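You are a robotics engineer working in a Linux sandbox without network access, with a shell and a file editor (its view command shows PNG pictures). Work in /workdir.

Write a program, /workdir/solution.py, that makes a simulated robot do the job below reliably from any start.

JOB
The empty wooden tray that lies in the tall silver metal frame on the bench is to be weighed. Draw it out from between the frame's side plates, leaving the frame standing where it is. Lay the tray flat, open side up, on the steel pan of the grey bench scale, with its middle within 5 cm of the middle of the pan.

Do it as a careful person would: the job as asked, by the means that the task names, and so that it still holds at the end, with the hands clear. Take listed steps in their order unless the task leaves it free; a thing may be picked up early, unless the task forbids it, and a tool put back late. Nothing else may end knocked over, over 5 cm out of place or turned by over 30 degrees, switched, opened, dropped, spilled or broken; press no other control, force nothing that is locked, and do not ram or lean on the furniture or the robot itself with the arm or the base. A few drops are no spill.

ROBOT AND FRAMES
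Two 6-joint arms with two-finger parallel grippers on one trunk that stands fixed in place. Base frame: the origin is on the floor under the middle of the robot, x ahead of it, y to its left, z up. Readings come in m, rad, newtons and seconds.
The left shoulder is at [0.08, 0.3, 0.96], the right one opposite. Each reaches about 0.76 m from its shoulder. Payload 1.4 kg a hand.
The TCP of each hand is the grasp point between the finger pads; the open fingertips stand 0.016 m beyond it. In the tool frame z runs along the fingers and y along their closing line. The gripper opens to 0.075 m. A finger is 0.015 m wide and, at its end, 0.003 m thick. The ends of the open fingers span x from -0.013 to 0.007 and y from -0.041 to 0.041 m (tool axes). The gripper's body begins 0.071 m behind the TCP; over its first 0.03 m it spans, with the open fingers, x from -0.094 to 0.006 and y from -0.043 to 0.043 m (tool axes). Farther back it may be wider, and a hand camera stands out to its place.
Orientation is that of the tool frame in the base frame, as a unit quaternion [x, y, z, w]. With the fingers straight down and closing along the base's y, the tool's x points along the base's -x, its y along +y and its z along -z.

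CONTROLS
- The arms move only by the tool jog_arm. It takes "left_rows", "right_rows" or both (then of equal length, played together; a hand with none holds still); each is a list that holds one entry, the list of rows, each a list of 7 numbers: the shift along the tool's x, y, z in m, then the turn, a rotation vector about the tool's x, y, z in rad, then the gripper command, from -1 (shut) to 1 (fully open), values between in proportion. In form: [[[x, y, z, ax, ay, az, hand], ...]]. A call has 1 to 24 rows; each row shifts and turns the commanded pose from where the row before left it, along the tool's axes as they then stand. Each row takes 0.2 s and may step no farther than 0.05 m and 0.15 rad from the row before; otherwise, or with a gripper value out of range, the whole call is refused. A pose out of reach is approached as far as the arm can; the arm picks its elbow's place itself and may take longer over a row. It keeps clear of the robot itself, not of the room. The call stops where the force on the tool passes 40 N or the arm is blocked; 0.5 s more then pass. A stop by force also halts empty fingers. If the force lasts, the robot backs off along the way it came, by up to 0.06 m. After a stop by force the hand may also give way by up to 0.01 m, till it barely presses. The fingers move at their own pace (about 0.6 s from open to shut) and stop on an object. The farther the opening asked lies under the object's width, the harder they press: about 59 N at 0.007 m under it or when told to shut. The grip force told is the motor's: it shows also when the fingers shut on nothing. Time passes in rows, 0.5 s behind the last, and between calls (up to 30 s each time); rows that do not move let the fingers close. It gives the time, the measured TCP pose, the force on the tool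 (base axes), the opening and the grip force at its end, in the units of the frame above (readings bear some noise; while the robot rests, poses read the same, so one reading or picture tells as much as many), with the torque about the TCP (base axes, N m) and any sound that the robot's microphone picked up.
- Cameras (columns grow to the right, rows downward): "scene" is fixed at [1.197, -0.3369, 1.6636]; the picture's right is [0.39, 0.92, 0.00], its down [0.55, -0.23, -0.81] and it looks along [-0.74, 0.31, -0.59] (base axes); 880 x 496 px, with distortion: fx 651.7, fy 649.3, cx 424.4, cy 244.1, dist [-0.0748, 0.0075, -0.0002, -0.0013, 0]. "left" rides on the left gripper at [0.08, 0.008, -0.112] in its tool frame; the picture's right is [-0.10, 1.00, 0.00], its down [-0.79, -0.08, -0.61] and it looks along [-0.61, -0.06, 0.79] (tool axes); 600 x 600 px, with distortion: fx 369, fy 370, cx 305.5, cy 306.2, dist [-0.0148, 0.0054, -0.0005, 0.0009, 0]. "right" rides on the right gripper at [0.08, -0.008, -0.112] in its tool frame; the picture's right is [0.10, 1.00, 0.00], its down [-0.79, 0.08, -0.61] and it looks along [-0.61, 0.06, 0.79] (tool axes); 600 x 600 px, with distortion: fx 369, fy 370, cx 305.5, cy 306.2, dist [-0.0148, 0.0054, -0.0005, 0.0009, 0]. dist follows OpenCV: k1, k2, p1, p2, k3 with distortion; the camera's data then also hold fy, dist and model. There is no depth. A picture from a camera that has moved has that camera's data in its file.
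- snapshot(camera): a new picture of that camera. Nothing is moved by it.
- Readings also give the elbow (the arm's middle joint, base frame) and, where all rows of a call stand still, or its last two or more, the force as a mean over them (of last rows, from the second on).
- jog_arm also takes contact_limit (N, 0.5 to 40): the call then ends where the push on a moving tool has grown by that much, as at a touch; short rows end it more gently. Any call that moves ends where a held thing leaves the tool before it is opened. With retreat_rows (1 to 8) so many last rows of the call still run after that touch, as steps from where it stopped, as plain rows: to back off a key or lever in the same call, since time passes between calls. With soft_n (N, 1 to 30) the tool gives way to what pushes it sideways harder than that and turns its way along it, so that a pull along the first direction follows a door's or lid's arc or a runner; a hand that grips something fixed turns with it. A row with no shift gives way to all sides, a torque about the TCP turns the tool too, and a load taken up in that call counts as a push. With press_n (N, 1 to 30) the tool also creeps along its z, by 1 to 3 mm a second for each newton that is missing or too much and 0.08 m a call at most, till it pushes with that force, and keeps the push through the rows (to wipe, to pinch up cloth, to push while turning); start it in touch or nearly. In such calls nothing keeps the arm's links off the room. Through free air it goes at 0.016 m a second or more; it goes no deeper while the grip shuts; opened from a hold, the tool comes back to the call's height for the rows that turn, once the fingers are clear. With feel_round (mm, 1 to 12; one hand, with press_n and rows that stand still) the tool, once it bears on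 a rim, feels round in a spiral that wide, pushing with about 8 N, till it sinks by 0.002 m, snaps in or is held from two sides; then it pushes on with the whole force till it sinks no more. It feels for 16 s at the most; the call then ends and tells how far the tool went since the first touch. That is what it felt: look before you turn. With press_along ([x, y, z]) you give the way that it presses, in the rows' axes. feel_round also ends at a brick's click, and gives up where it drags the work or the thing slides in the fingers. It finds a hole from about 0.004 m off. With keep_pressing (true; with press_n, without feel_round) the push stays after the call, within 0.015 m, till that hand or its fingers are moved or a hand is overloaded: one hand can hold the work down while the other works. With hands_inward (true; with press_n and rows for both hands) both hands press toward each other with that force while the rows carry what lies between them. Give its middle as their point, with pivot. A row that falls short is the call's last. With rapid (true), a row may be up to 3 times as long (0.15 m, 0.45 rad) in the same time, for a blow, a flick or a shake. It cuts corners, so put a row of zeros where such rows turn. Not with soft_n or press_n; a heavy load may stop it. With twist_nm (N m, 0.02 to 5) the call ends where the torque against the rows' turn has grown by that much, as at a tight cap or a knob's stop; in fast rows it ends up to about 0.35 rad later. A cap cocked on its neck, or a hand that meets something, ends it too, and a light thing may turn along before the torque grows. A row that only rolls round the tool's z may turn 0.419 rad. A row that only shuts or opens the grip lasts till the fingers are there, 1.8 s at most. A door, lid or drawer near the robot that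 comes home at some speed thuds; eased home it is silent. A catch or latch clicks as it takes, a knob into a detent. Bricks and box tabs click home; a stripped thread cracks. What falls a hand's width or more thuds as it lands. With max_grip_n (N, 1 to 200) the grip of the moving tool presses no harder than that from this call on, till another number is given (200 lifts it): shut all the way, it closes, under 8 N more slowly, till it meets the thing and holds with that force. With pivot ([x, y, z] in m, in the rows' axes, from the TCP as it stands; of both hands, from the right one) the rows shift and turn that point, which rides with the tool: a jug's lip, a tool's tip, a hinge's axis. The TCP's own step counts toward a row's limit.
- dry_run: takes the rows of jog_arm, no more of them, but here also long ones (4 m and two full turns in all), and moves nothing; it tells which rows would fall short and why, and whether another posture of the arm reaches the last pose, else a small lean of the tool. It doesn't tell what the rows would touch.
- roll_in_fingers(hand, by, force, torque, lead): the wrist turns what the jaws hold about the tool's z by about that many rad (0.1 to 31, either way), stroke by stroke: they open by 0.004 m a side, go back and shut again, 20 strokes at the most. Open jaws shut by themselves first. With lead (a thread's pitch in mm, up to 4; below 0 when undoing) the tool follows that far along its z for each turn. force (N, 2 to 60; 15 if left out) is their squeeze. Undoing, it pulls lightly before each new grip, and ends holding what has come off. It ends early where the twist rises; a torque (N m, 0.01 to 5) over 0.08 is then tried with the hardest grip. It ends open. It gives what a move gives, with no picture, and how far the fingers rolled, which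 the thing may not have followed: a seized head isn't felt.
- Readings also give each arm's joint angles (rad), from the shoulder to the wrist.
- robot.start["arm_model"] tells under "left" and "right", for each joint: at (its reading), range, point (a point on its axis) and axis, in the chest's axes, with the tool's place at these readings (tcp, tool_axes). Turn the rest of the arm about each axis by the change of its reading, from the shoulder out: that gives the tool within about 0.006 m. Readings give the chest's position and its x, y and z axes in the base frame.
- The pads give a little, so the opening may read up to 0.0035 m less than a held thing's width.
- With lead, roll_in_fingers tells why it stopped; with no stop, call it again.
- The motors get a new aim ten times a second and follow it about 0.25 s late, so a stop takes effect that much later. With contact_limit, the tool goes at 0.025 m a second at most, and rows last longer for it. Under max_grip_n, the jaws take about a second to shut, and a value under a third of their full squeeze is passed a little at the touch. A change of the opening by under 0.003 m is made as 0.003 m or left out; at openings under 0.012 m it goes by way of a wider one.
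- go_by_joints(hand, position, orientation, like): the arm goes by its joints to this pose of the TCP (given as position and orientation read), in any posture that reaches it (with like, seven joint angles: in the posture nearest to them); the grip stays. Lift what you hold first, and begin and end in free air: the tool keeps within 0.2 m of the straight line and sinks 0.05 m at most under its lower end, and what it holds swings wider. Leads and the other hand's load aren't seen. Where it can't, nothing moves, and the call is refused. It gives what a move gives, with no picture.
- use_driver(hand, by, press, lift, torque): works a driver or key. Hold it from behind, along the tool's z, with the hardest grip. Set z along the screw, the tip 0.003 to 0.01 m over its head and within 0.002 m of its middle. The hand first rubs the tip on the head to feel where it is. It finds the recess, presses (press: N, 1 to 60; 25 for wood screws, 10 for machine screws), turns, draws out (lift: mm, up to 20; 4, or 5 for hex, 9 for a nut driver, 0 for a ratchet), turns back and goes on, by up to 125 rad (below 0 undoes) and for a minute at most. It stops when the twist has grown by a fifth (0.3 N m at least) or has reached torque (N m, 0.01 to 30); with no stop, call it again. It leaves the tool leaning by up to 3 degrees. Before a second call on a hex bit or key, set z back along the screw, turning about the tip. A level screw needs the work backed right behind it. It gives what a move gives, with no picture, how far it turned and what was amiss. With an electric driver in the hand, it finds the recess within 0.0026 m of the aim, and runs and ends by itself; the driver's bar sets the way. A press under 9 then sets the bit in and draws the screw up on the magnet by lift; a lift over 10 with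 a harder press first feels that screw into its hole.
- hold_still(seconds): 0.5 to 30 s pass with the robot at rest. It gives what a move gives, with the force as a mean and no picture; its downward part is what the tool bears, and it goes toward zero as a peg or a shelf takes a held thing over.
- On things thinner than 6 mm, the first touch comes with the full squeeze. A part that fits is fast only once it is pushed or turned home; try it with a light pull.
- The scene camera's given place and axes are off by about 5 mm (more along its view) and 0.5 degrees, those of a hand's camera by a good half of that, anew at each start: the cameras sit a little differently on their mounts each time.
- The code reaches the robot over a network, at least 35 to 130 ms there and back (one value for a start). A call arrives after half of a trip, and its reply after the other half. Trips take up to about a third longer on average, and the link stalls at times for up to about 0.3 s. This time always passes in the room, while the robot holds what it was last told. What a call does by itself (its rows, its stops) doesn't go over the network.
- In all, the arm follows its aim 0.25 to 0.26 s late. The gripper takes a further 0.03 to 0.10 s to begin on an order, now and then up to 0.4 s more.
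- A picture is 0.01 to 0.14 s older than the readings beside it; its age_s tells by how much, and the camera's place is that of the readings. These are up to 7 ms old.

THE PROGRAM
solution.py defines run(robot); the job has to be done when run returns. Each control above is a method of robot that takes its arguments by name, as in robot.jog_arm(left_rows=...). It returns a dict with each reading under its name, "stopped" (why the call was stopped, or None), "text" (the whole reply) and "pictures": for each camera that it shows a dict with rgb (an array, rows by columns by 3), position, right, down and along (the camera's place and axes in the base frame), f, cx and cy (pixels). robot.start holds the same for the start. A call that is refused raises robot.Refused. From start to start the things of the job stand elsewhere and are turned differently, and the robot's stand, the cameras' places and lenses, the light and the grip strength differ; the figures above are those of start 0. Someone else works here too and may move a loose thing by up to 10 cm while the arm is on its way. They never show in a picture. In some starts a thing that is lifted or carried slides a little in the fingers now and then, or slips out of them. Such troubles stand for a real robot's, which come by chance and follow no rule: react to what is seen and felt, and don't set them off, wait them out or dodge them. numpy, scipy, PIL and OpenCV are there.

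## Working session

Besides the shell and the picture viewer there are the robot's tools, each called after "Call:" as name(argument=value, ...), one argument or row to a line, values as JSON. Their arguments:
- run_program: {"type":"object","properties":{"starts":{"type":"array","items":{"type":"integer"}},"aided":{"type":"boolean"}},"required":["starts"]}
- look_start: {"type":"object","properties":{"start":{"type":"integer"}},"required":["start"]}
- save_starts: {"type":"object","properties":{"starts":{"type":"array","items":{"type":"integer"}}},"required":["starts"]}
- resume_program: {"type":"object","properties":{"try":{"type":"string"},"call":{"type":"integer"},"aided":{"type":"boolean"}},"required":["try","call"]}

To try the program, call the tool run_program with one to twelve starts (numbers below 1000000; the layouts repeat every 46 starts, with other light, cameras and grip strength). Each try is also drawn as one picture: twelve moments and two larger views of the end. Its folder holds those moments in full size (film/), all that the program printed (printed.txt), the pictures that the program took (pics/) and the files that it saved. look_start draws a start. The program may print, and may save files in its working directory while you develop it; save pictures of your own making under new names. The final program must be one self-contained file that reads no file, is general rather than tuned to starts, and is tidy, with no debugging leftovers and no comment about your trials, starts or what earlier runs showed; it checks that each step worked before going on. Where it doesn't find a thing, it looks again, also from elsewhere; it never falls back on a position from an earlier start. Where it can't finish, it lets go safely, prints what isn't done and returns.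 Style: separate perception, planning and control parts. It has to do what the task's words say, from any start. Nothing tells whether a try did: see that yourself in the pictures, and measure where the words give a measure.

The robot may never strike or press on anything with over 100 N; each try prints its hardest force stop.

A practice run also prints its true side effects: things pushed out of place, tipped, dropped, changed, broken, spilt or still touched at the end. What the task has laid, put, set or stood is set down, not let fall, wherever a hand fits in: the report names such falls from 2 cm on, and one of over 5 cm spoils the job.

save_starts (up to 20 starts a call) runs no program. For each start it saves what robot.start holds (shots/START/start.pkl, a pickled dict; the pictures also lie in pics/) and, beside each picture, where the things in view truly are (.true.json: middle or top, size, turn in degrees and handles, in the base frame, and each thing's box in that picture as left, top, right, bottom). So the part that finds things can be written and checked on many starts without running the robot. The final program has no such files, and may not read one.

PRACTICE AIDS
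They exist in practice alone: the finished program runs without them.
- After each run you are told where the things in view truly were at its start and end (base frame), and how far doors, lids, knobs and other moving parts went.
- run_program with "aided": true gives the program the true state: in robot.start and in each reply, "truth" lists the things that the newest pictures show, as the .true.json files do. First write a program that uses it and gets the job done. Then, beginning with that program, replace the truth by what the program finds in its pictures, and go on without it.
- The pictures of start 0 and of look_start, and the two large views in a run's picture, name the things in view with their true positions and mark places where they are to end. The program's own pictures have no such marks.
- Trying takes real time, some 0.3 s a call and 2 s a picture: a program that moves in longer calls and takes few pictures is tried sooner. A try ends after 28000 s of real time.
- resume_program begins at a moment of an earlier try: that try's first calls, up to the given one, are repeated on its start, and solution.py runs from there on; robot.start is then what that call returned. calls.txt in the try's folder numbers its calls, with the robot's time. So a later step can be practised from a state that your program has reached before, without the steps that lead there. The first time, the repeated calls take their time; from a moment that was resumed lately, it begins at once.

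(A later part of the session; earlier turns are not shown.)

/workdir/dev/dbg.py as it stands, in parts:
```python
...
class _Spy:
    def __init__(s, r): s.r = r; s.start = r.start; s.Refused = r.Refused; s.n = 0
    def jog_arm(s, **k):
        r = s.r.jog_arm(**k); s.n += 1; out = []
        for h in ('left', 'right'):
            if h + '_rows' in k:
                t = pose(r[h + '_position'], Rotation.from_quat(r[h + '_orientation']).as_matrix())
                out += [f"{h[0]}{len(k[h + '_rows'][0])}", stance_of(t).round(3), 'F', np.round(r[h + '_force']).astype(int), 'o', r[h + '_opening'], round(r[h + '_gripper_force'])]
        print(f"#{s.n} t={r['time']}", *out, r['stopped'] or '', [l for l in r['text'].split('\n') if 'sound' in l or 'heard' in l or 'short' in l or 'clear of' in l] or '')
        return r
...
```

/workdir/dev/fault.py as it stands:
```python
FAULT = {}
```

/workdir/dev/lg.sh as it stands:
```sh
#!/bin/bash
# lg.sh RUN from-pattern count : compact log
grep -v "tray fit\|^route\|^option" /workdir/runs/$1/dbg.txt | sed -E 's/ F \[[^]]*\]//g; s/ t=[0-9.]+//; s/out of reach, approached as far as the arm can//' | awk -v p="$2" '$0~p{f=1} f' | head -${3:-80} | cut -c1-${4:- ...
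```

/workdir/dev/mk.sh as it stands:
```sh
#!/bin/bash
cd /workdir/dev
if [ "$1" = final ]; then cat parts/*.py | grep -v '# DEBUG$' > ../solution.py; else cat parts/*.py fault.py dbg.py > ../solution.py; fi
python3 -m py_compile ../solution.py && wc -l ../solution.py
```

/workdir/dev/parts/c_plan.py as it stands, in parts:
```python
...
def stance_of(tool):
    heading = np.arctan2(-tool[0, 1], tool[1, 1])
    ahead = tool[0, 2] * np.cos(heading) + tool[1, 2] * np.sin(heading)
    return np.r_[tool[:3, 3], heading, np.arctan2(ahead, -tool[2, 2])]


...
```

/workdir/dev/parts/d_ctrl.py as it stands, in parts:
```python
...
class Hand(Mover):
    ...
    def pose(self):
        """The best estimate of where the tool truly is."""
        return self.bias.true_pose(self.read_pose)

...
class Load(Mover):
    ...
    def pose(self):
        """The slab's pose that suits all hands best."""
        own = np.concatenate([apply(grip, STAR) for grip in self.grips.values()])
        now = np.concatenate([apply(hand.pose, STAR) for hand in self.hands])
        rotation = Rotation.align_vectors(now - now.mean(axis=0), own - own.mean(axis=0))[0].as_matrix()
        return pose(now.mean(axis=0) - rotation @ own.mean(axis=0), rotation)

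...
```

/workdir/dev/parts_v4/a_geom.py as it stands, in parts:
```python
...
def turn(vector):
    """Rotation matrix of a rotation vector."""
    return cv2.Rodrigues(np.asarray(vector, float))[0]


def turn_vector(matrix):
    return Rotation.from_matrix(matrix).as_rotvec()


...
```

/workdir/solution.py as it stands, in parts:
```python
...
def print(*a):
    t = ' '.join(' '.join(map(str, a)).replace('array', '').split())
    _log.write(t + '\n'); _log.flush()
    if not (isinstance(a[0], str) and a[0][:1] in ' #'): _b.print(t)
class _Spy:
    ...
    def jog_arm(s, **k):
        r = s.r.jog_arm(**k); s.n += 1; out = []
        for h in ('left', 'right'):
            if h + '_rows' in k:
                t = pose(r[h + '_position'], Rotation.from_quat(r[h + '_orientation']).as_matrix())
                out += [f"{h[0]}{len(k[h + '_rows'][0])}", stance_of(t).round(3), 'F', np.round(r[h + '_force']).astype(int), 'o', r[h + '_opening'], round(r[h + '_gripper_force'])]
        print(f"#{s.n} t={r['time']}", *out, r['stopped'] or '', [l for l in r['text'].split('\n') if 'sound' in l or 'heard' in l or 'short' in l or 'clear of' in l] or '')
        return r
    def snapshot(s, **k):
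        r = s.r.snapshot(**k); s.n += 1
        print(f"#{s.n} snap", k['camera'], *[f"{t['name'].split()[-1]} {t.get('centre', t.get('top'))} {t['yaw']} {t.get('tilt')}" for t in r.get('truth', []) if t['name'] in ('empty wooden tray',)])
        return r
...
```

```bash
cd /workdir/dev; ./lg.sh 032_start69 plan 140 200; echo ------; ./lg.sh 032_start2 plan 70 200
```

```text
plan [('right', ([-0.1 , -0.07 , 0.01 , -0. , 0.908])), ('left', ([-0.122, 0.045, 0.009, -1.571, 0.96 ]))]
#12 r3 [ 0.311 -0.481 1.052 -0.663 0.561] o 0.0342 0
#13 r3 [ 0.369 -0.437 1.035 -0.443 0.69 ] o 0.0342 0
#14 r3 [ 0.433 -0.393 1.009 -0.214 0.795] o 0.0342 0
#15 r3 [ 0.494 -0.351 0.985 0.005 0.905] o 0.0342 0
#16 snap scene tray [0.68, -0.276, 0.897] -90.0 0
frame moved by [-0.1 0.2 -0. ]
scale moved by [ 1.1 -0.7 2.5]
tray moved by [-0.8 -0.6 0. ]
#17 snap right tray [0.68, -0.276, 0.897] -90.0 0
sight 0.91 184 [ 0.686 -0.282 0.927] [ 1.2 -4.3 -1.9] [17.7 -1.3 29.4]
#18 r4 [ 0.565 -0.346 0.954 -0.016 0.972] o 0.0342 0
#19 r1 [ 0.568 -0.347 0.959 -0.024 0.988] o 0.0342 0
#20 snap right tray [0.68, -0.276, 0.897] -90.0 0
sight 0.93 161 [ 0.667 -0.279 0.9 ] [ 0.5 -0.1 0.2] [-0.6 1.7 3. ]
#21 r4 [ 0.582 -0.348 0.928 -0.028 0.997] o 0.0342 0
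#22 r1 [ 0.579 -0.347 0.923 -0.03 0.988] o 0.0342 0
#23 snap right tray [0.68, -0.276, 0.897] -90.0 0
sight 0.69 116 [ 0.668 -0.28 0.898] [ 0.4 -0.1 -0.3] [0.2 0.3 0.3]
#24 r4 [ 0.579 -0.347 0.923 -0.031 0.988] o 0.0036 60
#25 r4 [ 0.555 -0.347 0.923 -0.032 1.001] o 0.0036 60
#26 snap scene tray [0.656, -0.274, 0.898] -90.0 1
frame moved by [-0.3 0.2 -0. ]
#27 r5 [ 0.506 -0.349 0.923 -0.031 0.985] o 0.0036 60
#28 snap scene tray [0.608, -0.275, 0.898] -90.0 0
frame moved by [-0.1 -0. 0.1]
#29 r4 [ 0.467 -0.348 0.925 -0.033 0.976] o 0.0036 60
#30 snap scene tray [0.568, -0.274, 0.899] -90.0 1
frame moved by [ 0. -0.1 -0.1]
#31 r1 [ 0.466 -0.349 0.924 -0.032 0.979] o 0.0036 60
#32 r1 [ 0.466 -0.348 0.924 -0.026 0.981] o 0.0036 60
#33 l6 [0.294 0.353 1.052 0.265 0.568] o 0.0334 0
#34 l7 [ 0.338 0.182 1.032 -0.332 0.688] o 0.0334 0
#35 l7 [ 0.384 0.01 1.009 -0.954 0.806] o 0.0334 0
#36 l7 [ 0.434 -0.165 0.996 -1.559 0.941] o 0.0334 0
#37 snap left tray [0.567, -0.274, 0.899] -90.0 0
sight 0.96 171 [ 0.564 -0.287 0.914] [-1.6 -1.5 -1.5] [ 9.9 -6.4 15.3]
#38 l4 [ 0.442 -0.224 0.945 -1.595 0.974] o 0.0334 0
#39 l1 [ 0.441 -0.224 0.946 -1.595 0.973] o 0.0334 0
#40 snap left tray [0.567, -0.274, 0.899] -90.0 0
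sight 0.93 110 [ 0.555 -0.28 0.893] [0.3 0.8 0.2] [ 0.9 0.4 -5.5]
#41 l4 [ 0.446 -0.24 0.936 -1.584 1.008] o 0.0334 0
#42 l3 [ 0.448 -0.245 0.93 -1.592 1.029] o 0.0334 0
#43 snap left tray [0.566, -0.275, 0.898] -90.0 0
sight 0.09 2 [ 0.554 -0.281 0.897] [ 0.3 0.2 -0. ] [-0.1 0.2 0.4]
#44 l2 [ 0.443 -0.235 0.911 -1.583 0.973] o 0.0334 0
#45 l1 [ 0.444 -0.238 0.912 -1.585 0.98 ] o 0.0334 0
#46 snap left tray [0.565, -0.275, 0.897] -90.0 0
sight 0.84 26 [ 0.554 -0.281 0.902] [ 0.1 -1. -0.2] [ 0.6 -0.8 5.4]
#47 l1 [ 0.443 -0.235 0.911 -1.589 0.965] o 0.0334 0
#48 l1 [ 0.442 -0.236 0.911 -1.588 0.961] o 0.0334 0
#49 snap left tray [0.565, -0.275, 0.897] -90.0 0
sight 0.83 26 [ 0.554 -0.282 0.897] [-0. -0.1 -0.2] [ 0.4 -0.9 0.6]
#50 l4 [ 0.444 -0.236 0.912 -1.592 0.968] o 0.0057 60
#51 l3 [ 0.415 -0.237 0.911 -1.602 0.971] o 0.0057 60 r3 [ 0.436 -0.351 0.923 -0.04 0.972] o 0.0036 60
#52 snap scene tray [0.538, -0.279, 0.897] -91.0 0
frame moved by [-0.1 -0.2 -0. ]
#53 l4 [ 0.379 -0.236 0.912 -1.606 0.968] o 0.0057 60 r4 [ 0.4 -0.351 0.922 -0.047 0.973] o 0.0036 60
#54 snap scene tray [0.503, -0.279, 0.897] -91.0 0
frame moved by [-0.2 -0.2 0.1]
#55 l4 [ 0.342 -0.235 0.911 -1.593 0.97 ] o 0.0057 60 r4 [ 0.365 -0.349 0.921 -0.038 0.958] o 0.0036 60
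#56 snap scene tray [0.466, -0.276, 0.895] -90.0 1
frame moved by [-0.1 -0.2 -0. ]
#57 l1 [ 0.344 -0.235 0.91 -1.59 0.973] o 0.0057 60 r1 [ 0.365 -0.349 0.921 -0.037 0.963] o 0.0036 60
#58 l1 [ 0.346 -0.235 0.911 -1.588 0.977] o 0.0057 60 r1 [ 0.366 -0.349 0.923 -0.036 0.972] o 0.0036 59
#59 l4 [ 0.344 -0.235 0.942 -1.592 0.977] o 0.0057 60 r4 [ 0.366 -0.35 0.954 -0.038 0.976] o 0.0036 60
#60 l1 [ 0.345 -0.235 0.945 -1.593 0.977] o 0.0057 60 r1 [ 0.366 -0.35 0.957 -0.04 0.984] o 0.0036 60
landing [0.703 0.045 0.998] 0.36 0.017
#61 l6 [ 0.257 -0.244 1.01 -1.277 0.99 ] o 0.0057 60 r6 [ 0.312 -0.349 1.022 0.262 1.022] o 0.0036 60
load [ 0.377 -0.255 1.001] [ 0.9 -2.1 15.9] aim [ 0.373 -0.25 0.998]
#62 snap scene tray [0.389, -0.246, 1.004] -73.0 4
sight 0.83 173 [ 0.378 -0.249 1.002] [-1.1 1.1 1.8] [1.6 6.1 0.6]
scale moved by [ 0.5 -1.2 2.8]
#63 l15 [ 0.351 0.004 1.078 -1.161 1.025] o 0.0057 60 r15 [ 0.413 -0.081 1.104 0.391 1.049] o 0.0036 59
load [0.467 0.017 1.079] [-4.8 -5.3 24.4] aim [0.478 0.013 1.067]
#64 snap scene tray [0.48, 0.015, 1.077] -66.0 6
sight 0.91 167 [0.47 0.01 1.072] [-0.4 3. -0.1] [ 2.5 -7.3 -6.8]
scale moved by [-2.8 -1.1 1.9]
#65 l6 [ 0.439 0.014 1.069 -1.096 0.928] o 0.0057 60 r6 [ 0.509 -0.07 1.084 0.467 0.994] o 0.0036 60
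load [0.555 0.033 1.06 ] [-0.2 -1.3 27.8] aim [0.558 0.031 1.061]
#66 snap scene tray [0.566, 0.032, 1.058] -62.0 1
sight 0.95 150 [0.556 0.028 1.053] [-0.6 3.9 0.4] [ 0.5 -5.6 -6.7]
scale moved by [-4.4 -2. 3.1]
#67 l7 [ 0.564 0.044 1.04 -1.217 0.891] o 0.0057 60 r7 [ 0.626 -0.046 1.065 0.347 0.97 ] o 0.0036 61
load [0.683 0.05 1.033] [-4.8 -1.1 22.1] aim [0.683 0.043 1.038]
#68 snap scene tray [0.69, 0.046, 1.018] -69.0 4
sight 0.87 111 [0.681 0.044 1.018] [-0.2 10.1 -2.2] [ -1.7 -6.5 -14.7]
slid [0. 0. 0.022] [-1.5 9.3 0.1]
#69 l4 [ 0.565 0.041 1.049 -1.231 0.918] o 0.0057 60 r4 [ 0.628 -0.049 1.083 0.336 0.993] o 0.0036 60 ["left hand : row 1 (row 1: the arm can't take that pose from this posture; short by 0.007 m and 0
landing [0.649 0.041 0.998] 0.36 0.0
#70 l6 [ 0.483 -0.004 1.096 -0.955 0.933] o 0.0057 60 r6 [ 0.559 -0.08 1.068 0.597 0.859] o 0.0036 60
load [0.588 0.027 1.038] [14.8 22.1 32.3] aim [0.587 0.033 1.034]
#71 snap scene tray [0.608, 0.035, 1.081] -53.0 1
sight 0.3 29 [0.593 0.03 1.065] [ 8.1 -9.9 -0.7] [ 4.9 2.8 26.3]
scale moved by [-4.3 -1. 3.5]
#72 l6 [ 0.446 0.014 1.086 -1.162 1.242] o 0.0057 59 r6 [ 0.508 -0.072 1.137 0.349 1.051] o 0.0036 60
load [0.564 0.014 1.083] [-14.9 2.3 20.3] aim [0.57 0.009 1.061]
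#73 l3 [ 0.434 0.019 1.11 -1.206 1.027] o 0.0057 60 r3 [ 0.494 -0.074 1.138 0.341 1.02 ] o 0.0036 60
load [0.551 0.016 1.095] [-3.8 5.9 19.4] aim [0.553 0.012 1.069]
#74 snap scene tray [0.563, 0.023, 1.105] -68.0 5
sight 0.86 136 [0.552 0.019 1.1 ] [ 0.5 -5.6 2.9] [1.1 3.6 5.3]
slid [0. 0. 0.008] [-4.3 1.1 0. ]
#75 l1 [ 0.434 0.019 1.111 -1.204 1.026] o 0.0057 60 r1 [ 0.494 -0.074 1.138 0.342 1.021] o 0.0036 60
landing [0.705 0.039 0.998] 0.36 0.023
#76 l2 [ 0.451 0.015 1.098 -1.216 1.028] o 0.0057 60 r2 [ 0.511 -0.08 1.124 0.333 1.004] o 0.0036 60
load [0.57 0.013 1.085] [-4.2 1.2 21.3] aim [0.575 0.018 1.079]
#77 l2 [ 0.474 0.028 1.087 -1.229 1.032] o 0.0057 60 r2 [ 0.532 -0.068 1.116 0.322 1.018] o 0.0036 60
load [0.593 0.025 1.077] [-4.5 0.2 20.5] aim [0.591 0.025 1.067]
#78 l2 [ 0.503 0.031 1.073 -1.253 1.033] o 0.0057 60 r2 [ 0.559 -0.066 1.102 0.297 1.019] o 0.0036 60
load [0.622 0.024 1.064] [-4.6 0.2 19.2] aim [0.621 0.024 1.054]
#79 snap scene tray [0.632, 0.028, 1.069] -71.0 5
sight 0.98 149 [0.622 0.024 1.062] [-0.4 0.1 0.6] [ 0.8 -0.5 -1.7]
scale moved by [-4.4 -1.7 3.1]
#80 l4 [ 0.566 0.043 1.052 -1.233 1.021] o 0.0057 60 r4 [ 0.629 -0.053 1.104 0.313 1.066] o 0.0036 60
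load [0.686 0.041 1.058] [-12.3 -3.9 22. ] aim [0.685 0.038 1.038]
#81 snap scene tray [0.695, 0.042, 1.046] -70.0 5
sight 0.7 93 [0.685 0.036 1.049] [ 0.8 7.2 -2.3] [-1.6 -5.3 -9.2]
slid [0. 0. 0.022] [-9.3 5. 0.4]
#82 l3 [ 0.563 0.041 1.063 -1.245 1.008] o 0.0057 60 r3 [ 0.63 -0.053 1.103 0.307 1.036] o 0.0036 60 ['right hand : row 2 (row 2: the arm is stretched; short by 0.003 m and 0.0 rad)']
landing [0.683 0.027 0.998] 0.36 0.0
#83 l7 [ 0.467 -0.002 1.09 -1.315 1.139] o 0.0057 60 r7 [ 0.504 -0.107 1.09 0.226 0.963] o 0.0038 60
load [ 0.577 -0.028 1.052] [ 8.6 11.5 9.9] aim [ 0.572 -0.016 1.039]
#84 snap scene tray [0.596, -0.014, 1.091] -75.0 11
sight 0.37 49 [ 0.575 -0.019 1.074] [ 2.8 -11.4 2.7] [-1.3 8.9 21.8]
scale moved by [-4.8 -2.1 3.4]
#85 l5 [ 0.451 0.014 1.109 -1.292 1.439] o 0.0057 60 r5 [ 0.488 -0.077 1.181 0.141 1.196] o 0.0036 60
load [ 0.564 -0.007 1.126] [-21.3 -3.1 11.1] aim [ 0.568 -0.014 1.096]
#86 snap scene tray [0.578, 0.005, 1.136] -78.0 30
sight 0.97 176 [ 0.567 -0. 1.13 ] [-4.7 -7.7 4.5] [3. 7.1 4.5]
slid [0. 0. 0.048] [-27.9 -7.2 -1.8]
#87 l3 [ 0.45 0.014 1.128 -1.292 1.443] o 0.0057 60 r3 [ 0.487 -0.076 1.201 0.142 1.191] o 0.0036 60
landing [0.705 0.039 0.998] 0.71 0.027
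#88 l3 [ 0.476 0.013 1.117 -1.19 1.44 ] o 0.0057 60 r3 [ 0.522 -0.075 1.191 0.244 1.198] o 0.0036 60
load [0.593 0.01 1.14 ] [-26.6 -12.7 19.5] aim [0.596 0.009 1.085]
#89 l3 [ 0.507 0.007 1.093 -1.081 1.425] o 0.0057 60 r3 [ 0.565 -0.076 1.167 0.368 1.181] o 0.0036 60
load [0.624 0.018 1.114] [-25.3 -13.2 25.9] aim [0.625 0.018 1.07 ]
#90 snap scene tray [0.633, 0.024, 1.117] -65.0 28
sight 0.92 150 [0.622 0.019 1.111] [0. 1.8 0.5] [-1.7 1. -3.3]
scale moved by [ 0.1 -1.2 3.5]
#91 l3 [ 0.542 0.003 1.082 -0.971 1.442] o 0.0057 59 r3 [ 0.608 -0.073 1.158 0.466 1.198] o 0.0036 60
------
plan [('left', ([-0.102, 0.07 , 0.01 , -0. , 0.855])), ('right', ([-0.122, -0.048, 0.01 , 1.571, 0.908]))]
#12 l5 [0.276 0.406 1.051 0.647 0.543] o 0.034 0
#13 l5 [0.3 0.286 1.033 0.423 0.647] o 0.034 0
#14 l5 [0.32 0.167 1.006 0.208 0.741] o 0.034 0
#15 l5 [0.349 0.05 0.984 0.002 0.849] o 0.034 0
#16 snap scene tray [0.518, -0.03, 0.897] -90.0 0
frame moved by [ 0.1 0.1 -0. ]
scale moved by [-1.5 -0.5 2.1]
tray moved by [ 0.4 -1.9 0. ]
#17 snap left tray [0.518, -0.03, 0.897] -90.0 0
sight 0.83 193 [ 0.518 -0.017 0.877] [ 2.7 3.4 -0.2] [ -2.4 6.2 -20.8]
#18 l4 [ 0.41 0.05 0.94 -0.013 0.809] o 0.034 0
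#19 l1 [ 0.412 0.051 0.935 -0.018 0.79 ] o 0.034 0
#20 snap left tray [0.518, -0.03, 0.897] -90.0 0
sight 0.96 181 [ 0.521 -0.024 0.896] [-0.5 0.3 0.1] [ 0.6 0. -1. ]
#21 l4 [ 0.426 0.045 0.905 -0.011 0.804] o 0.034 0
#22 l1 [ 0.424 0.052 0.897 -0.006 0.789] o 0.034 0
#23 snap left tray [0.518, -0.03, 0.897] -90.0 0
sight 0.88 136 [ 0.519 -0.025 0.898] [ 0. -0.1 -0.2] [-0.7 -0.9 0.2]
#24 l4 [ 0.424 0.052 0.897 -0.006 0.789] o 0.0035 58
#25 l4 [ 0.4 0.052 0.897 -0.006 0.795] o 0.0035 57
#26 snap scene tray [0.496, -0.028, 0.898] -90.0 0
frame moved by [ 0.3 0.3 -0.1]
#27 l5 [ 0.354 0.052 0.898 -0.006 0.793] o 0.0035 58
#28 snap scene tray [0.449, -0.028, 0.898] -90.0 0
frame moved by [ 0.4 0.4 -0. ]
#29 l4 [ 0.314 0.054 0.901 -0.009 0.789] o 0.0035 58
#30 snap scene tray [0.408, -0.028, 0.898] -90.0 0
frame moved by [ 0.1 0.1 -0.1]
#31 l1 [ 0.313 0.054 0.9 -0.008 0.789] o 0.0035 59
#32 r6 [ 0.255 -0.43 1.054 -0.283 0.56 ] o 0.0333 0
#33 r6 [ 0.267 -0.331 1.033 0.341 0.68 ] o 0.0333 0
#34 r6 [ 0.275 -0.237 1.009 0.949 0.803] o 0.0333 0
#35 r6 [ 0.287 -0.14 0.988 1.558 0.905] o 0.0333 0
#36 snap right tray [0.407, -0.028, 0.898] -90.0 0
sight 0.96 162 [ 0.406 -0.016 0.912] [ 0.9 -2.3 2.2] [-3.6 4.6 11.4]
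#37 r4 [ 0.284 -0.079 0.956 1.608 0.946] o 0.0333 0
#38 r1 [ 0.283 -0.08 0.95 1.606 0.931] o 0.0333 0
#39 snap right tray [0.407, -0.028, 0.898] -90.0 0
sight 0.95 118 [ 0.412 -0.02 0.903] [ 0.6 0.4 -0.2] [2.5 1.1 2.4]
#40 r4 [ 0.288 -0.069 0.918 1.591 0.944] o 0.0333 0
#41 snap right tray [0.407, -0.027, 0.898] -90.0 0
sight 0.95 113 [ 0.41 -0.02 0.9 ] [-1.1 -0.1 0. ] [0.2 0.3 0.1]
#42 r4 [ 0.285 -0.068 0.917 1.6 0.947] o 0.0057 58
#43 l4 [0.288 0.056 0.9 0.002 0.798] o 0.0035 58 r4 [ 0.258 -0.068 0.916 1.605 0.947] o 0.0055 58
#44 snap scene tray [0.382, -0.026, 0.897] -89.0 0
frame moved by [0. 0.1 0. ]
#45 l4 [0.251 0.056 0.902 0.009 0.798] o 0.0035 58 r4 [ 0.22 -0.069 0.919 1.61 0.947] o 0.0055 58
#46 snap scene tray [0.345, -0.027, 0.898] -89.0 0
frame moved by [-0.3 -0.3 -0.3]
#47 l4 [0.216 0.058 0.901 0.03 0.794] o 0.0035 58 r4 [ 0.186 -0.068 0.918 1.636 0.938] o 0.0055 58
#48 snap scene tray [0.31, -0.023, 0.896] -88.0 1
frame moved by [-0.2 -0.1 -0.4]
#49 l1 [0.215 0.058 0.901 0.032 0.791] o 0.0035 58 r1 [ 0.187 -0.069 0.918 1.633 0.941] o 0.0055 58
#50 l1 [0.215 0.056 0.901 0.03 0.791] o 0.0035 58 r1 [ 0.186 -0.07 0.918 1.63 0.941] o 0.0055 58
#51 l4 [0.212 0.051 0.926 0.019 0.763] o 0.0 44 r4 [ 0.184 -0.075 0.942 1.617 0.916] o 0.0 41 stopped in row 4 (left hand): the held thing left the tool; the commanded pose is now the measured one
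Setback: the tray slipped out of the fingers.
#52 l4 [0.212 0.051 0.926 0.022 0.765] o 0.034 0 ['heard: thud, thud']
#53 l5 [0.21 0.052 0.967 0.018 0.76 ] o 0.034 0
#54 l1 [0.208 0.051 0.972 0.018 0.76 ] o 0.034 0
#55 r4 [ 0.184 -0.075 0.941 1.619 0.918] o 0.034 0
#56 r5 [ 0.183 -0.078 0.983 1.618 0.909] o 0.034 0
#57 r1 [ 0.184 -0.079 0.987 1.613 0.919] o 0.034 0
#58 l3 [0.21 0.1 1.01 0.056 0.73 ] o 0.034 0
#59 l6 [0.228 0.263 1.037 0.399 0.606] o 0.034 0
#60 l7 [0.238 0.441 1.056 0.681 0.423] o 0.034 0
#61 l3 [0.248 0.52 1.07 0.858 0.442] o 0.034 0
#62 r3 [ 0.198 -0.141 1.039 1.277 0.86 ] o 0.034 0
#63 r6 [ 0.247 -0.254 1.071 0.675 0.8 ] o 0.034 0
#64 r10 [ 0.231 -0.46 1.073 -0.407 0.695] o 0.034 0
```

```bash
cd /workdir/runs/032_start69; ls; sed -n 60,72p calls.txt | cut -c1-300; grep -n "^#6[0-9] \|^#7[0-3] \|^#8[0-7] " dbg.txt | grep -v snap | cut -c1-330
```

```text
calls.txt
dbg.txt
film
film.png
pics
printed.txt
solution.py
60 128.5 s jog_arm
61 133.3 s jog_arm
62 133.4 s snapshot
63 140.2 s jog_arm
64 140.4 s snapshot
65 144.8 s jog_arm
66 145.0 s snapshot
67 150.1 s jog_arm
68 150.2 s snapshot
69 151.8 s jog_arm
70 156.7 s jog_arm
71 156.8 s snapshot
72 161.1 s jog_arm
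92:#60 t=128.5 l1 [ 0.345 -0.235 0.945 -1.593 0.977] F [-2 2 -3] o 0.0057 60 r1 [ 0.366 -0.35 0.957 -0.04 0.984] F [ 2 -2 -6] o 0.0036 60
94:#61 t=133.3 l6 [ 0.257 -0.244 1.01 -1.277 0.99 ] F [ 2 -2 1] o 0.0057 60 r6 [ 0.312 -0.349 1.022 0.262 1.022] F [ 5 -2 -3] o 0.0036 60
99:#63 t=140.2 l15 [ 0.351 0.004 1.078 -1.161 1.025] F [ 3 -6 2] o 0.0057 60 r15 [ 0.413 -0.081 1.104 0.391 1.049] F [-2 -3 -5] o 0.0036 59
104:#65 t=144.8 l6 [ 0.439 0.014 1.069 -1.096 0.928] F [-6 1 -4] o 0.0057 60 r6 [ 0.509 -0.07 1.084 0.467 0.994] F [-7 -3 -7] o 0.0036 60
109:#67 t=150.1 l7 [ 0.564 0.044 1.04 -1.217 0.891] F [-6 1 -4] o 0.0057 60 r7 [ 0.626 -0.046 1.065 0.347 0.97 ] F [1 0 0] o 0.0036 61
114:#69 t=151.8 l4 [ 0.565 0.041 1.049 -1.231 0.918] F [ 0 -1 0] o 0.0057 60 r4 [ 0.628 -0.049 1.083 0.336 0.993] F [-10 -4 -7] o 0.0036 60 ["left hand out of reach, approached as far as the arm can: row 1 (row 1: the arm can't take that pose from this posture; short by 0.007 m and 0.0 rad)"]
116:#70 t=156.7 l6 [ 0.483 -0.004 1.096 -0.955 0.933] F [ 6 -4 6] o 0.0057 60 r6 [ 0.559 -0.08 1.068 0.597 0.859] F [14 5 2] o 0.0036 60
121:#72 t=161.1 l6 [ 0.446 0.014 1.086 -1.162 1.242] F [ 5 -4 3] o 0.0057 59 r6 [ 0.508 -0.072 1.137 0.349 1.051] F [8 7 5] o 0.0036 60
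123:#73 t=162.5 l3 [ 0.434 0.019 1.11 -1.206 1.027] F [-7 1 -6] o 0.0057 60 r3 [ 0.494 -0.074 1.138 0.341 1.02 ] F [3 5 0] o 0.0036 60
139:#80 t=174.5 l4 [ 0.566 0.043 1.052 -1.233 1.021] F [-11 0 -4] o 0.0057 60 r4 [ 0.629 -0.053 1.104 0.313 1.066] F [-12 -4 -8] o 0.0036 60
144:#82 t=176.5 l3 [ 0.563 0.041 1.063 -1.245 1.008] F [-14 0 -8] o 0.0057 60 r3 [ 0.63 -0.053 1.103 0.307 1.036] F [-7 -1 -4] o 0.0036 60 ['right hand out of reach, approached as far as the arm can: row 2 (row 2: the arm is stretched; short by 0.003 m and 0.0 rad)']
146:#83 t=181.5 l7 [ 0.467 -0.002 1.09 -1.315 1.139] F [ 9 -4 6] o 0.0057 60 r7 [ 0.504 -0.107 1.09 0.226 0.963] F [7 7 0] o 0.0038 60
151:#85 t=185.7 l5 [ 0.451 0.014 1.109 -1.292 1.439] F [ 6 -6 2] o 0.0057 60 r5 [ 0.488 -0.077 1.181 0.141 1.196] F [ -6 -3 -11] o 0.0036 60
156:#87 t=188.0 l3 [ 0.45 0.014 1.128 -1.292 1.443] F [-1 -4 0] o 0.0057 60 r3 [ 0.487 -0.076 1.201 0.142 1.191] F [-4 -2 -9] o 0.0036 60
```

```bash
cd /workdir/dev; python3 - <<'E'
s=open('dbg.py').read()
s=s.replace("def __init__(s, r): s.r = r; s.start = r.start; s.Refused = r.Refused; s.n = 0",
"def __init__(s, r):\n        s.r = r; s.start = r.start; s.Refused = r.Refused; s.n = 0\n        s.cmd = {h: pose(r.start[h + '_position'], Rotation.from_quat(r.start[h + '_orientation']).as_matrix()) for h in ('left', 'right')}")
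s=s.replace("""                out += [f""","""                for row in k[h + '_rows'][0]: s.cmd[h] = s.cmd[h] @ pose(row[:3], turn(row[3:6]))
                if r['stopped']: s.cmd[h] = t
                lead = 'C' + str(np.r_[1e3 * (s.cmd[h] - t)[:3, 3], np.degrees(turn_vector(s.cmd[h][:3, :3] @ t[:3, :3].T))].round().astype(int))
                out += [f""").replace("stance_of(t).round(3), 'F'","stance_of(t).round(3), lead, 'F'")
open('dbg.py','w').write(s)
E
sed -i 's/s\/ F \\\[\[^\]\]\*\\\]\/\/g; /s\/ o 0\\.0[0-9]* [0-9]*\/\/g; /' lg.sh; cat lg.sh; ./mk.sh
```

```text
#!/bin/bash
# lg.sh RUN from-pattern count : compact log
grep -v "tray fit\|^route\|^option" /workdir/runs/$1/dbg.txt | sed -E 's/ o 0\.0[0-9]* [0-9]*//g; s/ t=[0-9.]+//; s/out of reach, approached as far as the arm can//' | awk -v p="$2" '$0~p{f=1} f' | head -${3:-80} | cut -c1-${4:-170}
1692 ../solution.py
```

Call:
run_program(
  starts=[69],
  aided=true,
)

```text
start 69: the program ran to its end; ended at 491 s after 176 calls; force stops 0; side effects: none; picture: runs/033_start69/film.png
truly, at the start (base frame, m): empty wooden tray middle [0.68, -0.276, 0.897], turned -90.0 degrees; bench scale pan top [0.74, 0.054, 0.985], turned -90.0 degrees; left bench drawer middle [0.549, 0.4, 0.752], slid to 0.0 (shut 0.0, open 0.36); right bench drawer middle [0.549, -0.5, 0.752], slid to 0.0 (shut 0.0, open 0.36); bench scale tare button middle [0.546, -0.006, 0.944], slid to -0.0 (shut 0.0, open 0.002); metal frame middle [0.68, -0.276, 1.045], turned -90.0 degrees
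truly, at the end (base frame, m): empty wooden tray middle [0.743, 0.046, 0.998], turned -89.0 degrees; bench scale pan top [0.74, 0.054, 0.985], turned -90.0 degrees; right bench drawer middle [0.549, -0.5, 0.752], slid to 0.0 (shut 0.0, open 0.36)
truly, parts that move: left bench drawer slides from 0 (shut) to 360 (open) mm: 0 at the start, 0 to 0 on the way, 0 at the end; right bench drawer slides from 0 (shut) to 360 (open) mm: 0 at the start, 0 to 0 on the way, 0 at the end; bench scale tare button slides from 0 (shut) to 2 (open) mm: -0 at the start, -0 to -0 on the way, -0 at the end
Setback: the tray has been moved.
Setback: neither hand can take the tray and bring it to the pan.
Setback: the tray has been moved.
Setback: neither hand can take the tray and bring it to the pan.
Setback: neither hand can take the tray and bring it to the pan.
Setback: the tray has been moved.
Done: the tray lies on the pan.
```

```bash
cd /workdir/dev; ./lg.sh 033_start69 "^#5[6-9]" 130 215
```

```text
#56 l1 [ 0.346 -0.237 0.946 -1.602 0.982] C[ 4 4 2 1 -1 2] F [-2 1 -1] r1 [ 0.365 -0.35 0.958 -0.051 0.978] C[11 6 21 0 -4 1] F [ 1 -3 -5]
landing [0.704 0.045 0.998] 0.36 0.019
#57 l6 [ 0.255 -0.256 0.996 -1.304 0.975] C[ 1 1 -2 0 0 2] F [ 2 -3 0] r6 [ 0.306 -0.361 1.006 0.236 1.039] C[ 5 8 17 1 -4 2] F [ 3 -3 -6]
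load [ 0.373 -0.269 0.988] [ 1.7 -3.1 14.7] aim [ 0.369 -0.265 0.986]
#58 snap scene tray [0.387, -0.26, 0.992] -74.0 5
sight 0.84 177 [ 0.378 -0.263 0.985] [-1.6 1.4 0.7] [ 4.8 5.6 -2.9]
scale moved by [ 1.3 -0.6 2.6]
#59 l14 [ 0.338 -0.089 1.115 -0.931 1.015] C[ 4 9 -2 1 0 2] F [-5 5 -6] r14 [ 0.421 -0.158 1.139 0.612 1.046] C[ 3 5 17 0 -3 1] F [-2 -2 -8]
load [ 0.448 -0.046 1.114] [-3.8 -5.6 37.8] aim [ 0.46 -0.047 1.108]
#60 snap scene tray [0.461, -0.047, 1.113] -53.0 6
sight 0.94 162 [ 0.453 -0.049 1.107] [-1.7 4. -1. ] [ 4.9 -3.2 -6.5]
scale moved by [-4.6 -2.3 3.4]
#61 l10 [ 0.485 0.018 1.056 -1.259 0.923] C[ 3 8 -6 1 1 1] F [-3 0 -1] r10 [ 0.539 -0.074 1.073 0.308 1.05 ] C[ 9 1 16 0 -3 0] F [-9 -3 -7]
load [0.602 0.019 1.053] [-0.4 -4.8 18.5] aim [0.604 0.012 1.045]
#62 snap scene tray [0.614, 0.018, 1.051] -71.0 3
sight 0.95 158 [0.602 0.013 1.046] [0.5 3.9 0.8] [ 0.1 -6.1 -7.4]
scale moved by [-5.2 -2.5 3.8]
#63 l5 [ 0.564 0.041 1.056 -1.225 0.916] C[ 6 7 -11 2 2 1] F [-6 1 -2] r5 [ 0.626 -0.048 1.079 0.339 0.998] C[ 7 -3 6 -1 -2 0] F [-13 -5 -8] ["left hand : row 5 (row 5: the arm can't take that pose from this posture
load [0.681 0.05 1.051] [-3.4 -2.6 22.8] aim [0.684 0.044 1.038]
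#64 snap scene tray [0.687, 0.047, 1.024] -69.0 4
sight 0.94 118 [0.679 0.042 1.029] [-1.9 13.4 -2.1] [ -1.9 -8.6 -22.4]
slid [0. 0. 0.025] [-0.5 11.3 0.1]
#65 l5 [ 0.561 0.041 1.054 -1.229 0.906] C[11 6 39 2 1 1] F [-1 0 0] r5 [ 0.628 -0.048 1.09 0.335 1.004] C[ 4 -2 43 0 -1 0] F [-8 -2 -4] ["left hand : row 1 (row 1: the arm can't take that pose from this posture; sh
landing [0.649 0.041 0.998] 0.36 0.001
#66 l3 [ 0.525 0.042 1.068 -1.185 0.824] C[ 9 4 37 3 0 -1] F [-8 3 -4] r3 [ 0.58 -0.048 1.027 0.358 0.812] C[ 17 -3 106 4 -11 -1] F [13 6 3]
load [0.625 0.052 0.994] [20.8 27.7 21.3] aim [0.64 0.046 1.015]
landing [0.649 0.041 0.998] 0.36 -0.027
#67 l13 [ 0.347 -0.01 1.148 -1.285 1.206] C[12 5 54 -1 -2 1] F [ 6 -5 1] r13 [ 0.398 -0.1 1.19 0.24 1. ] C[ -3 -19 56 -2 -6 -3] F [2 5 3]
load [ 0.462 -0.025 1.128] [-13.7 10.2 14.2] aim [ 0.46 -0.027 1.098]
#68 snap scene tray [0.477, -0.014, 1.146] -73.0 16
sight 0.94 172 [ 0.466 -0.018 1.14 ] [ -0. -10.3 4.4] [ 4.2 7.4 12.2]
slid [0. 0. 0.022] [-15.1 1.7 0.2]
#69 l1 [ 0.347 -0.01 1.148 -1.288 1.207] C[12 5 54 -1 -2 1] F [ 4 -4 0] r1 [ 0.398 -0.1 1.19 0.242 1. ] C[ -3 -19 56 -2 -6 -3] F [2 4 3]
landing [0.656 0.014 0.998] 0.18 0.033
#70 l3 [ 0.384 0. 1.13 -1.309 1.211] C[19 6 54 0 -2 1] F [-3 -3 -5] r3 [ 0.432 -0.092 1.173 0.22 1.003] C[ 6 -19 57 -2 -6 -3] F [-6 -3 -8]
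load [ 0.502 -0.012 1.122] [-15.6 -0.4 15.6] aim [ 0.509 -0.01 1.098]
#71 l3 [ 0.433 0.013 1.111 -1.341 1.206] C[19 8 54 0 -2 1] F [-5 -3 -5] r3 [ 0.479 -0.083 1.154 0.193 1.005] C[ 8 -20 59 -1 -6 -3] F [0 4 0]
load [ 0.552 -0.004 1.103] [-15.5 -0.2 13.8] aim [ 0.551 -0.002 1.078]
#72 snap scene tray [0.561, 0.0, 1.108] -76.0 16
sight 0.98 161 [ 0.552 -0.004 1.1 ] [-0.7 0.2 0.6] [ 0.1 0.7 -3.3]
scale moved by [-3.7 -2.5 3.2]
#73 l3 [ 0.476 0.025 1.089 -1.365 1.206] C[19 10 54 0 -2 1] F [-8 -3 -6] r3 [ 0.52 -0.073 1.133 0.164 1.006] C[ 9 -20 61 -1 -5 -3] F [-8 -2 -7]
load [0.595 0.004 1.082] [-15.4 -0.2 12.1] aim [0.594 0.005 1.058]
#74 l3 [ 0.52 0.037 1.07 -1.393 1.201] C[18 12 54 0 -2 1] F [-8 -2 -7] r3 [ 0.561 -0.064 1.114 0.136 1.009] C[ 10 -21 63 -1 -5 -3] F [-9 -2 -6]
load [0.638 0.012 1.063] [-15.3 -0. 10.8] aim [0.636 0.013 1.038]
#75 snap scene tray [0.648, 0.016, 1.067] -79.0 15
sight 0.99 161 [0.636 0.01 1.059] [-0.7 -0.4 0.8] [-1.6 -1.9 -3.8]
scale moved by [-0.1 -1.7 3.5]
#76 r4 [ 0.564 -0.07 1.115 0.113 1.018] C[ 7 -14 62 -1 -4 -2] F [-4 -1 -3]
#77 r5 [ 0.562 -0.071 1.16 0.108 1.049] C[ 2 -13 61 -2 -3 -2] F [-7 -2 -4] ["right hand : row 5 (row 5: the arm can't take that pose from this posture; short by 0.01 m and 0.0 rad)"]
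#78 r1 [ 0.562 -0.07 1.132 0.123 0.977] C[ 0 -14 89 -1 -5 -2] F [-1 -1 -4]
landing [0.704 0.051 0.998] 0.18 0.026
#79 l1 [ 0.523 0.042 1.077 -1.415 1.209] C[27 15 48 2 -4 2] F [-12 -2 -6]
load [0.64 0.018 1.063] [-15.7 2.9 10.2] aim [0.645 0.023 1.038]
#80 l2 [ 0.533 0.047 1.078 -1.447 1.229] C[36 24 43 3 -4 5] F [-7 -2 -3]
load [0.649 0.018 1.067] [-16.8 2.4 8.2] aim [0.658 0.032 1.038]
#81 l2 [ 0.543 0.052 1.08 -1.456 1.236] C[46 38 36 5 -4 8] F [-15 -5 -5]
load [0.659 0.022 1.072] [-17.1 1.3 7.5] aim [0.671 0.041 1.038]
#82 l2 [ 0.554 0.06 1.08 -1.455 1.243] C[57 55 28 7 -4 11] F [-18 -5 -4]
load [0.67 0.03 1.072] [-17.6 1.3 7.6] aim [0.685 0.05 1.038]
#83 snap scene tray [0.677, 0.022, 1.08] -84.0 19
sight 0.99 154 [0.671 0.02 1.068] [-0.9 0.6 -1.6] [ 1.3 -10.3 -4.5]
scale moved by [ 0. -1.4 4. ]
#84 l3 [ 0.56 0.066 1.079 -1.439 1.235] C[63 65 22 9 -4 13] F [-10 -7 0]
#85 l5 [ 0.63 0.148 1.018 -1.172 1.067] C[20 2 55 1 -4 -1] F [5 0 0]
#86 snap scene tray [0.759, 0.157, 1.012] -66.0 7
#87 l3 [ 0.631 0.147 1.014 -1.175 1.07 ] C[19 3 52 1 -4 0] F [7 1 4]
#88 l3 [ 0.632 0.146 1.015 -1.18 1.086] C[19 3 45 1 -3 0] F [6 2 4]
#89 l2 [ 0.632 0.146 1.015 -1.177 1.095] C[19 4 38 2 -2 0] F [9 2 7]
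borne [0. 3.6 3.5 3.4]
#90 l3 [ 0.632 0.146 1.014 -1.179 1.08 ] C[19 3 52 1 -4 0] F [-10 1 -3]
#91 snap scene tray [0.762, 0.155, 1.011] -66.0 8
#92 l4 [ 0.638 0.145 1.022 -1.182 1.096] C[14 3 44 1 -1 0] F [-2 2 0]
#93 l5 [ 0.635 0.147 1.054 -1.186 1.097] C[13 5 57 1 -1 0] F [ 2 -1 0] ["left hand : row 5 (row 5: the arm can't take that pose from this posture; short by 0.01 m and 0.0 rad)"]
#94 l2 [ 0.635 0.147 1.05 -1.185 1.088] C[14 7 74 1 -1 0] F [ 2 0 -1] ["left hand : row 1 (row 1: the arm can't take that pose from this posture; short by 0.005 m and 0.0 rad)"]
#95 l4 [ 0.6 0.139 1.052 -0.869 1.445] C[12 6 75 1 -1 1] F [ 4 -1 1]
#96 l8 [ 0.396 0.204 1.003 -0.011 1.358] C[12 5 65 1 0 1] F [ 4 -3 1]
#97 l9 [0.368 0.454 1.059 0.604 0.534] C[12 7 70 1 0 0] F [-6 -3 -6]
#98 l5 [0.247 0.525 1.067 0.875 0.423] C[11 3 75 1 0 0] F [ 0 -2 -3]
#99 r4 [ 0.496 -0.163 1.126 -0.1 1.018] C[ 0 -3 71 0 -4 0] F [6 4 4]
#100 r5 [ 0.414 -0.271 1.094 -0.449 0.832] C[ 0 -4 68 0 -3 -1] F [-4 0 -5]
#101 r4 [ 0.363 -0.35 1.084 -0.66 0.678] C[-2 -3 65 0 -2 0] F [1 1 2]
#102 r7 [ 0.242 -0.522 1.069 -0.877 0.433] C[ 2 -3 62 0 -3 0] F [-2 4 -5]
#103 snap scene tray [0.764, 0.154, 0.998] -66.0 0
tray from pan [0.018 0.092 0.013]
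plan [('left', ([-0.097, 0.07 , 0.009, -0. , 0.96 ]))]
#104 l4 [0.326 0.435 1.074 0.746 0.59 ] C[11 5 71 1 -1 1] F [0 1 0]
#105 l5 [0.404 0.332 1.076 0.648 0.748] C[16 5 71 1 -1 1] F [-3 1 -5]
#106 l5 [0.483 0.233 1.085 0.504 0.903] C[16 6 69 1 0 1] F [-2 1 0]
#107 l5 [0.564 0.14 1.092 0.419 0.943] C[16 5 64 1 0 1] F [-10 7 -6]
#108 snap scene tray [0.764, 0.154, 0.998] -66.0 0
frame moved by [-0. 0.1 0. ]
scale moved by [-0.1 -0.1 0.4]
tray moved by [ 81.3 81.9 -105. ]
Setback: the tray has been moved.
#109 l4 [0.493 0.231 1.082 0.508 0.853] C[13 7 71 1 0 0] F [ 7 -5 4]
#110 l4 [0.422 0.323 1.089 0.62 0.721] C[ 9 5 68 1 1 0] F [ 4 -2 2]
#111 l5 [0.331 0.429 1.083 0.725 0.541] C[ 9 4 71 1 0 0] F [5 1 5]
#112 l5 [0.244 0.521 1.068 0.873 0.433] C[11 5 74 1 0 0] F [ 0 -1 -2]
#113 snap scene tray [0.764, 0.154, 0.998] -66.0 0
tray from pan [ 0.098 0.175 -0.092]
Setback: neither hand can take the tray and bring it to the pan.
#114 snap scene tray [0.764, 0.154, 0.998] -66.0 0
tray from pan [0.018 0.092 0.013]
plan [('left', ([-0.097, 0.07 , 0.009, -0. , 0.96 ]))]
#115 l5 [0.322 0.425 1.075 0.756 0.551] C[13 6 72 1 0 1] F [-2 -1 -2]
#116 l5 [0.4 0.331 1.078 0.642 0.684] C[17 5 71 1 0 1] F [-5 1 -4]
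#117 l5 [0.484 0.235 1.085 0.536 0.812] C[17 5 67 1 0 1] F [-7 5 -6]
#118 l5 [0.565 0.137 1.09 0.422 0.935] C[16 7 64 2 0 0] F [-8 5 -6]
#119 snap scene tray [0.764, 0.154, 0.998] -66.0 0
frame moved by [-0.1 -0.1 -0. ]
scale moved by [-0. -0. 0.2]
tray moved by [ 81.5 81.5 -105. ]
Setback: the tray has been moved.
#120 l4 [0.501 0.21 1.076 0.41 0.912] C[14 8 71 1 0 0] F [ 5 -4 4]
#121 l4 [0.432 0.296 1.078 0.502 0.747] C[12 6 70 1 0 0] F [-2 1 -3]
#122 l6 [0.328 0.431 1.072 0.714 0.654] C[ 9 4 70 1 0 1] F [3 0 2]
#123 l5 [0.242 0.521 1.069 0.878 0.437] C[12 5 73 0 0 0] F [ 0 -2 -2]
#124 snap scene tray [0.764, 0.154, 0.998] -66.0 0
tray from pan [ 0.098 0.174 -0.092]
Setback: neither hand can take the tray and bring it to the pan.
#125 snap scene tray [0.764, 0.154, 0.998] -66.0 0
tray from pan [ 0.098 0.175 -0.092]
Setback: neither hand can take the tray and bring it to the pan.
#126 snap scene tray [0.764, 0.154, 0.998] -66.0 0
tray from pan [0.023 0.098 0.013]
plan [('left', ([-0.097, 0.07 , 0.009, -0. , 0.96 ]))]
#127 l4 [0.323 0.433 1.073 0.75 0.589] C[13 5 72 1 0 1] F [0 0 0]
#128 l5 [0.404 0.33 1.077 0.647 0.753] C[16 5 71 1 -1 1] F [1 0 1]
#129 l5 [0.481 0.233 1.086 0.505 0.905] C[17 5 68 1 0 0] F [-1 0 0]
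```

View /workdir/runs/033_start69/film.png

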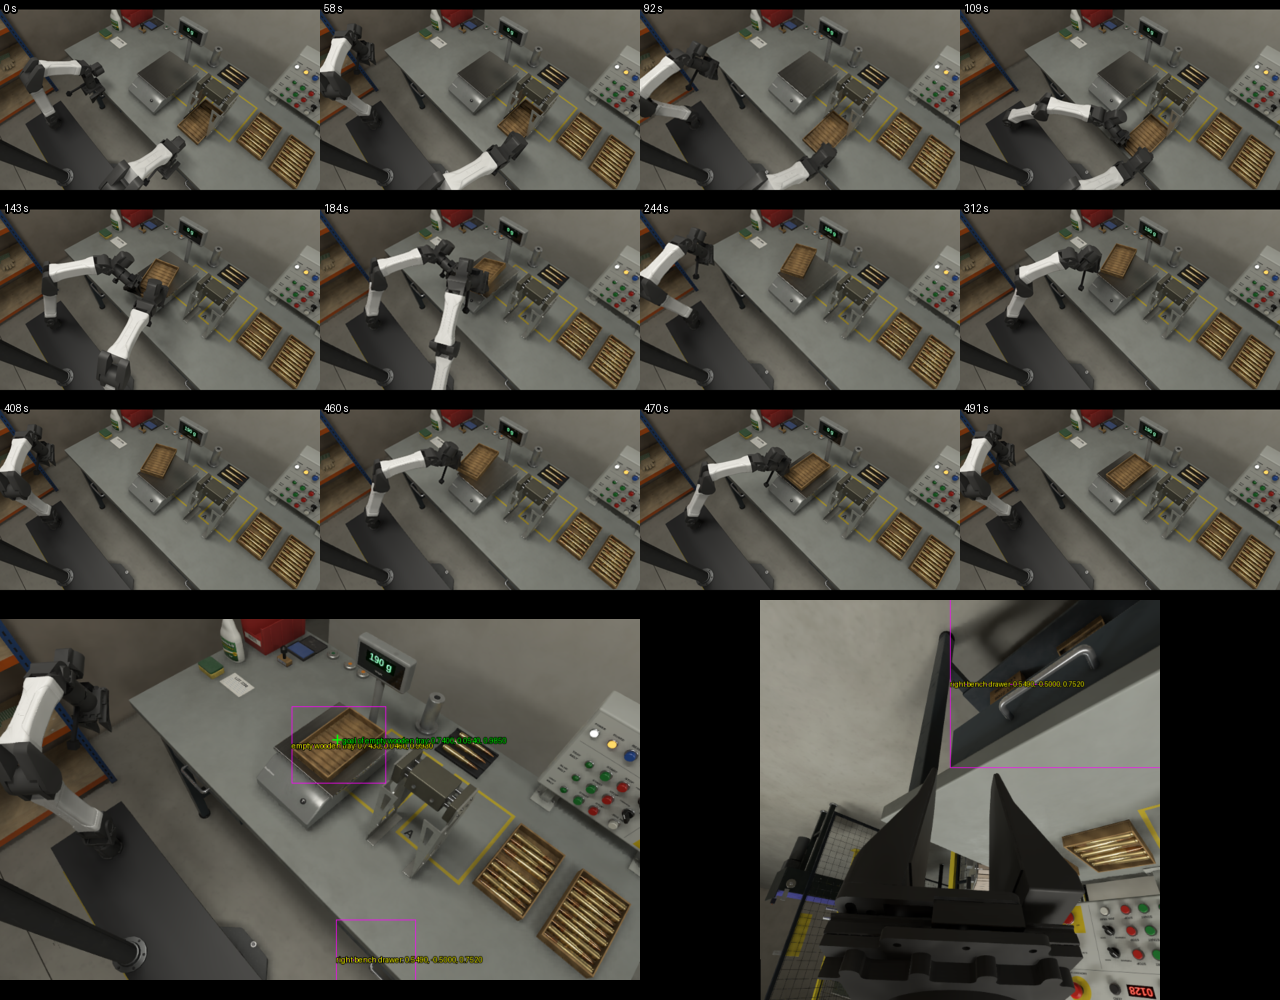

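```bash
cd /workdir/dev; cat parts/a_geom.py > ../solution.py; cat >> ../solution.py <<'E'

np.set_printoptions(precision=3, suppress=True, linewidth=200)
def run(robot):
    state = {'r': robot.start}
    def P(h): r = state['r']; return pose(r[h + '_position'], Rotation.from_quat(r[h + '_orientation']).as_matrix())
    def show(tag, r):
        print(tag, r['time'], *[(np.round(r[h + '_position'], 3).tolist(), np.round(r[h + '_joint angles'], 2).tolist()) for h in ('left', 'right') if h + '_position' in r],
              [(t['centre'], t.get('tilt')) for t in r.get('truth', []) if t['name'] == 'empty wooden tray'] if tag == 'snap' else '')
    def move(d, n):
        rows = {h + '_rows': [[[*(P(h)[:3, :3].T @ np.array(d) / n).tolist(), 0, 0, 0, -1]] * n] for h in ('left', 'right')}
        state['r'] = robot.jog_arm(**rows); show('move', state['r'])
    def snap(): show('snap', robot.snapshot(camera='scene'))
    snap(); move((-0.045, 0, -0.01), 3); snap(); move((0, 0, 0), 1); snap(); move((0, 0, 0), 5); snap()
    move((-0.045, 0, 0), 3); snap(); move((0, 0, 0), 1); snap(); move((-0.045, 0, 0), 3); snap(); move((0, 0, 0), 1); snap()
    print([t for t in state['r'].get('truth', robot.start['truth']) if 'tray' in t['name']])
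E
```

```text
(no output)
```

Call:
resume_program(
  try="033_start69",
  call=65,
  aided=true,
)

```text
start 69: the program crashed; ended at 149 s after 1 calls; force stops 0; side effects: empty tray is still touched; picture: runs/034_start69/film.png
truly, at the start (base frame, m): empty wooden tray middle [0.68, -0.276, 0.897], turned -90.0 degrees; bench scale pan top [0.74, 0.054, 0.985], turned -90.0 degrees; left bench drawer middle [0.549, 0.4, 0.752], slid to 0.0 (shut 0.0, open 0.36); right bench drawer middle [0.549, -0.5, 0.752], slid to 0.0 (shut 0.0, open 0.36); bench scale tare button middle [0.546, -0.006, 0.944], slid to -0.0 (shut 0.0, open 0.002); metal frame middle [0.68, -0.276, 1.045], turned -90.0 degrees
truly, at the end (base frame, m): empty wooden tray middle [0.686, 0.044, 1.035], turned -69.0 degrees; bench scale middle [0.72, 0.054, 1.06], turned -90.0 degrees; metal frame middle [0.68, -0.276, 1.045], turned -90.0 degrees
truly, parts that move: left bench drawer slides from 0 (shut) to 360 (open) mm: 0 at the start, 0 to 0 on the way, 0 at the end; right bench drawer slides from 0 (shut) to 360 (open) mm: 0 at the start, 0 to 0 on the way, 0 at the end; bench scale tare button slides from 0 (shut) to 2 (open) mm: -0 at the start, -0 to -0 on the way, -0 at the end
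Traceback (most recent call last):
  File "solution.py", line 203, in run
    snap(); move((-0.045, 0, -0.01), 3); snap(); move((0, 0, 0), 1); snap(); move((0, 0, 0), 5); snap()
    ~~~~^^
  File "solution.py", line 202, in snap
    def snap(): show('snap', robot.snapshot(camera='scene'))
                ~~~~^^^^^^^^^^^^^^^^^^^^^^^^^^^^^^^^^^^^^^^^
  File "solution.py", line 197, in show
    print(tag, r['time'], *[(np.round(r[h + '_position'], 3).tolist(), np.round(r[h + '_joint angles'], 2).tolist()) for h in ('left', 'right') if h + '_position' in r],
               ~^^^^^^^^
KeyError: 'time'
```

```bash
cd /workdir; sed -i "s/r\['time'\], \*/r.get('time'), */" solution.py; grep -n "def snapshot" -A4 dev/dbg.py
```

```text
25:    def snapshot(s, **k):
26-        r = s.r.snapshot(**k); s.n += 1
27-        print(f"#{s.n} snap", k['camera'], *[f"{t['name'].split()[-1]} {t.get('centre', t.get('top'))} {t['yaw']} {t.get('tilt')}" for t in r.get('truth', []) if t['name'] in ('empty wooden tray',)])
28-        return r
29-    def __getattr__(s, n): return getattr(s.r, n)
```

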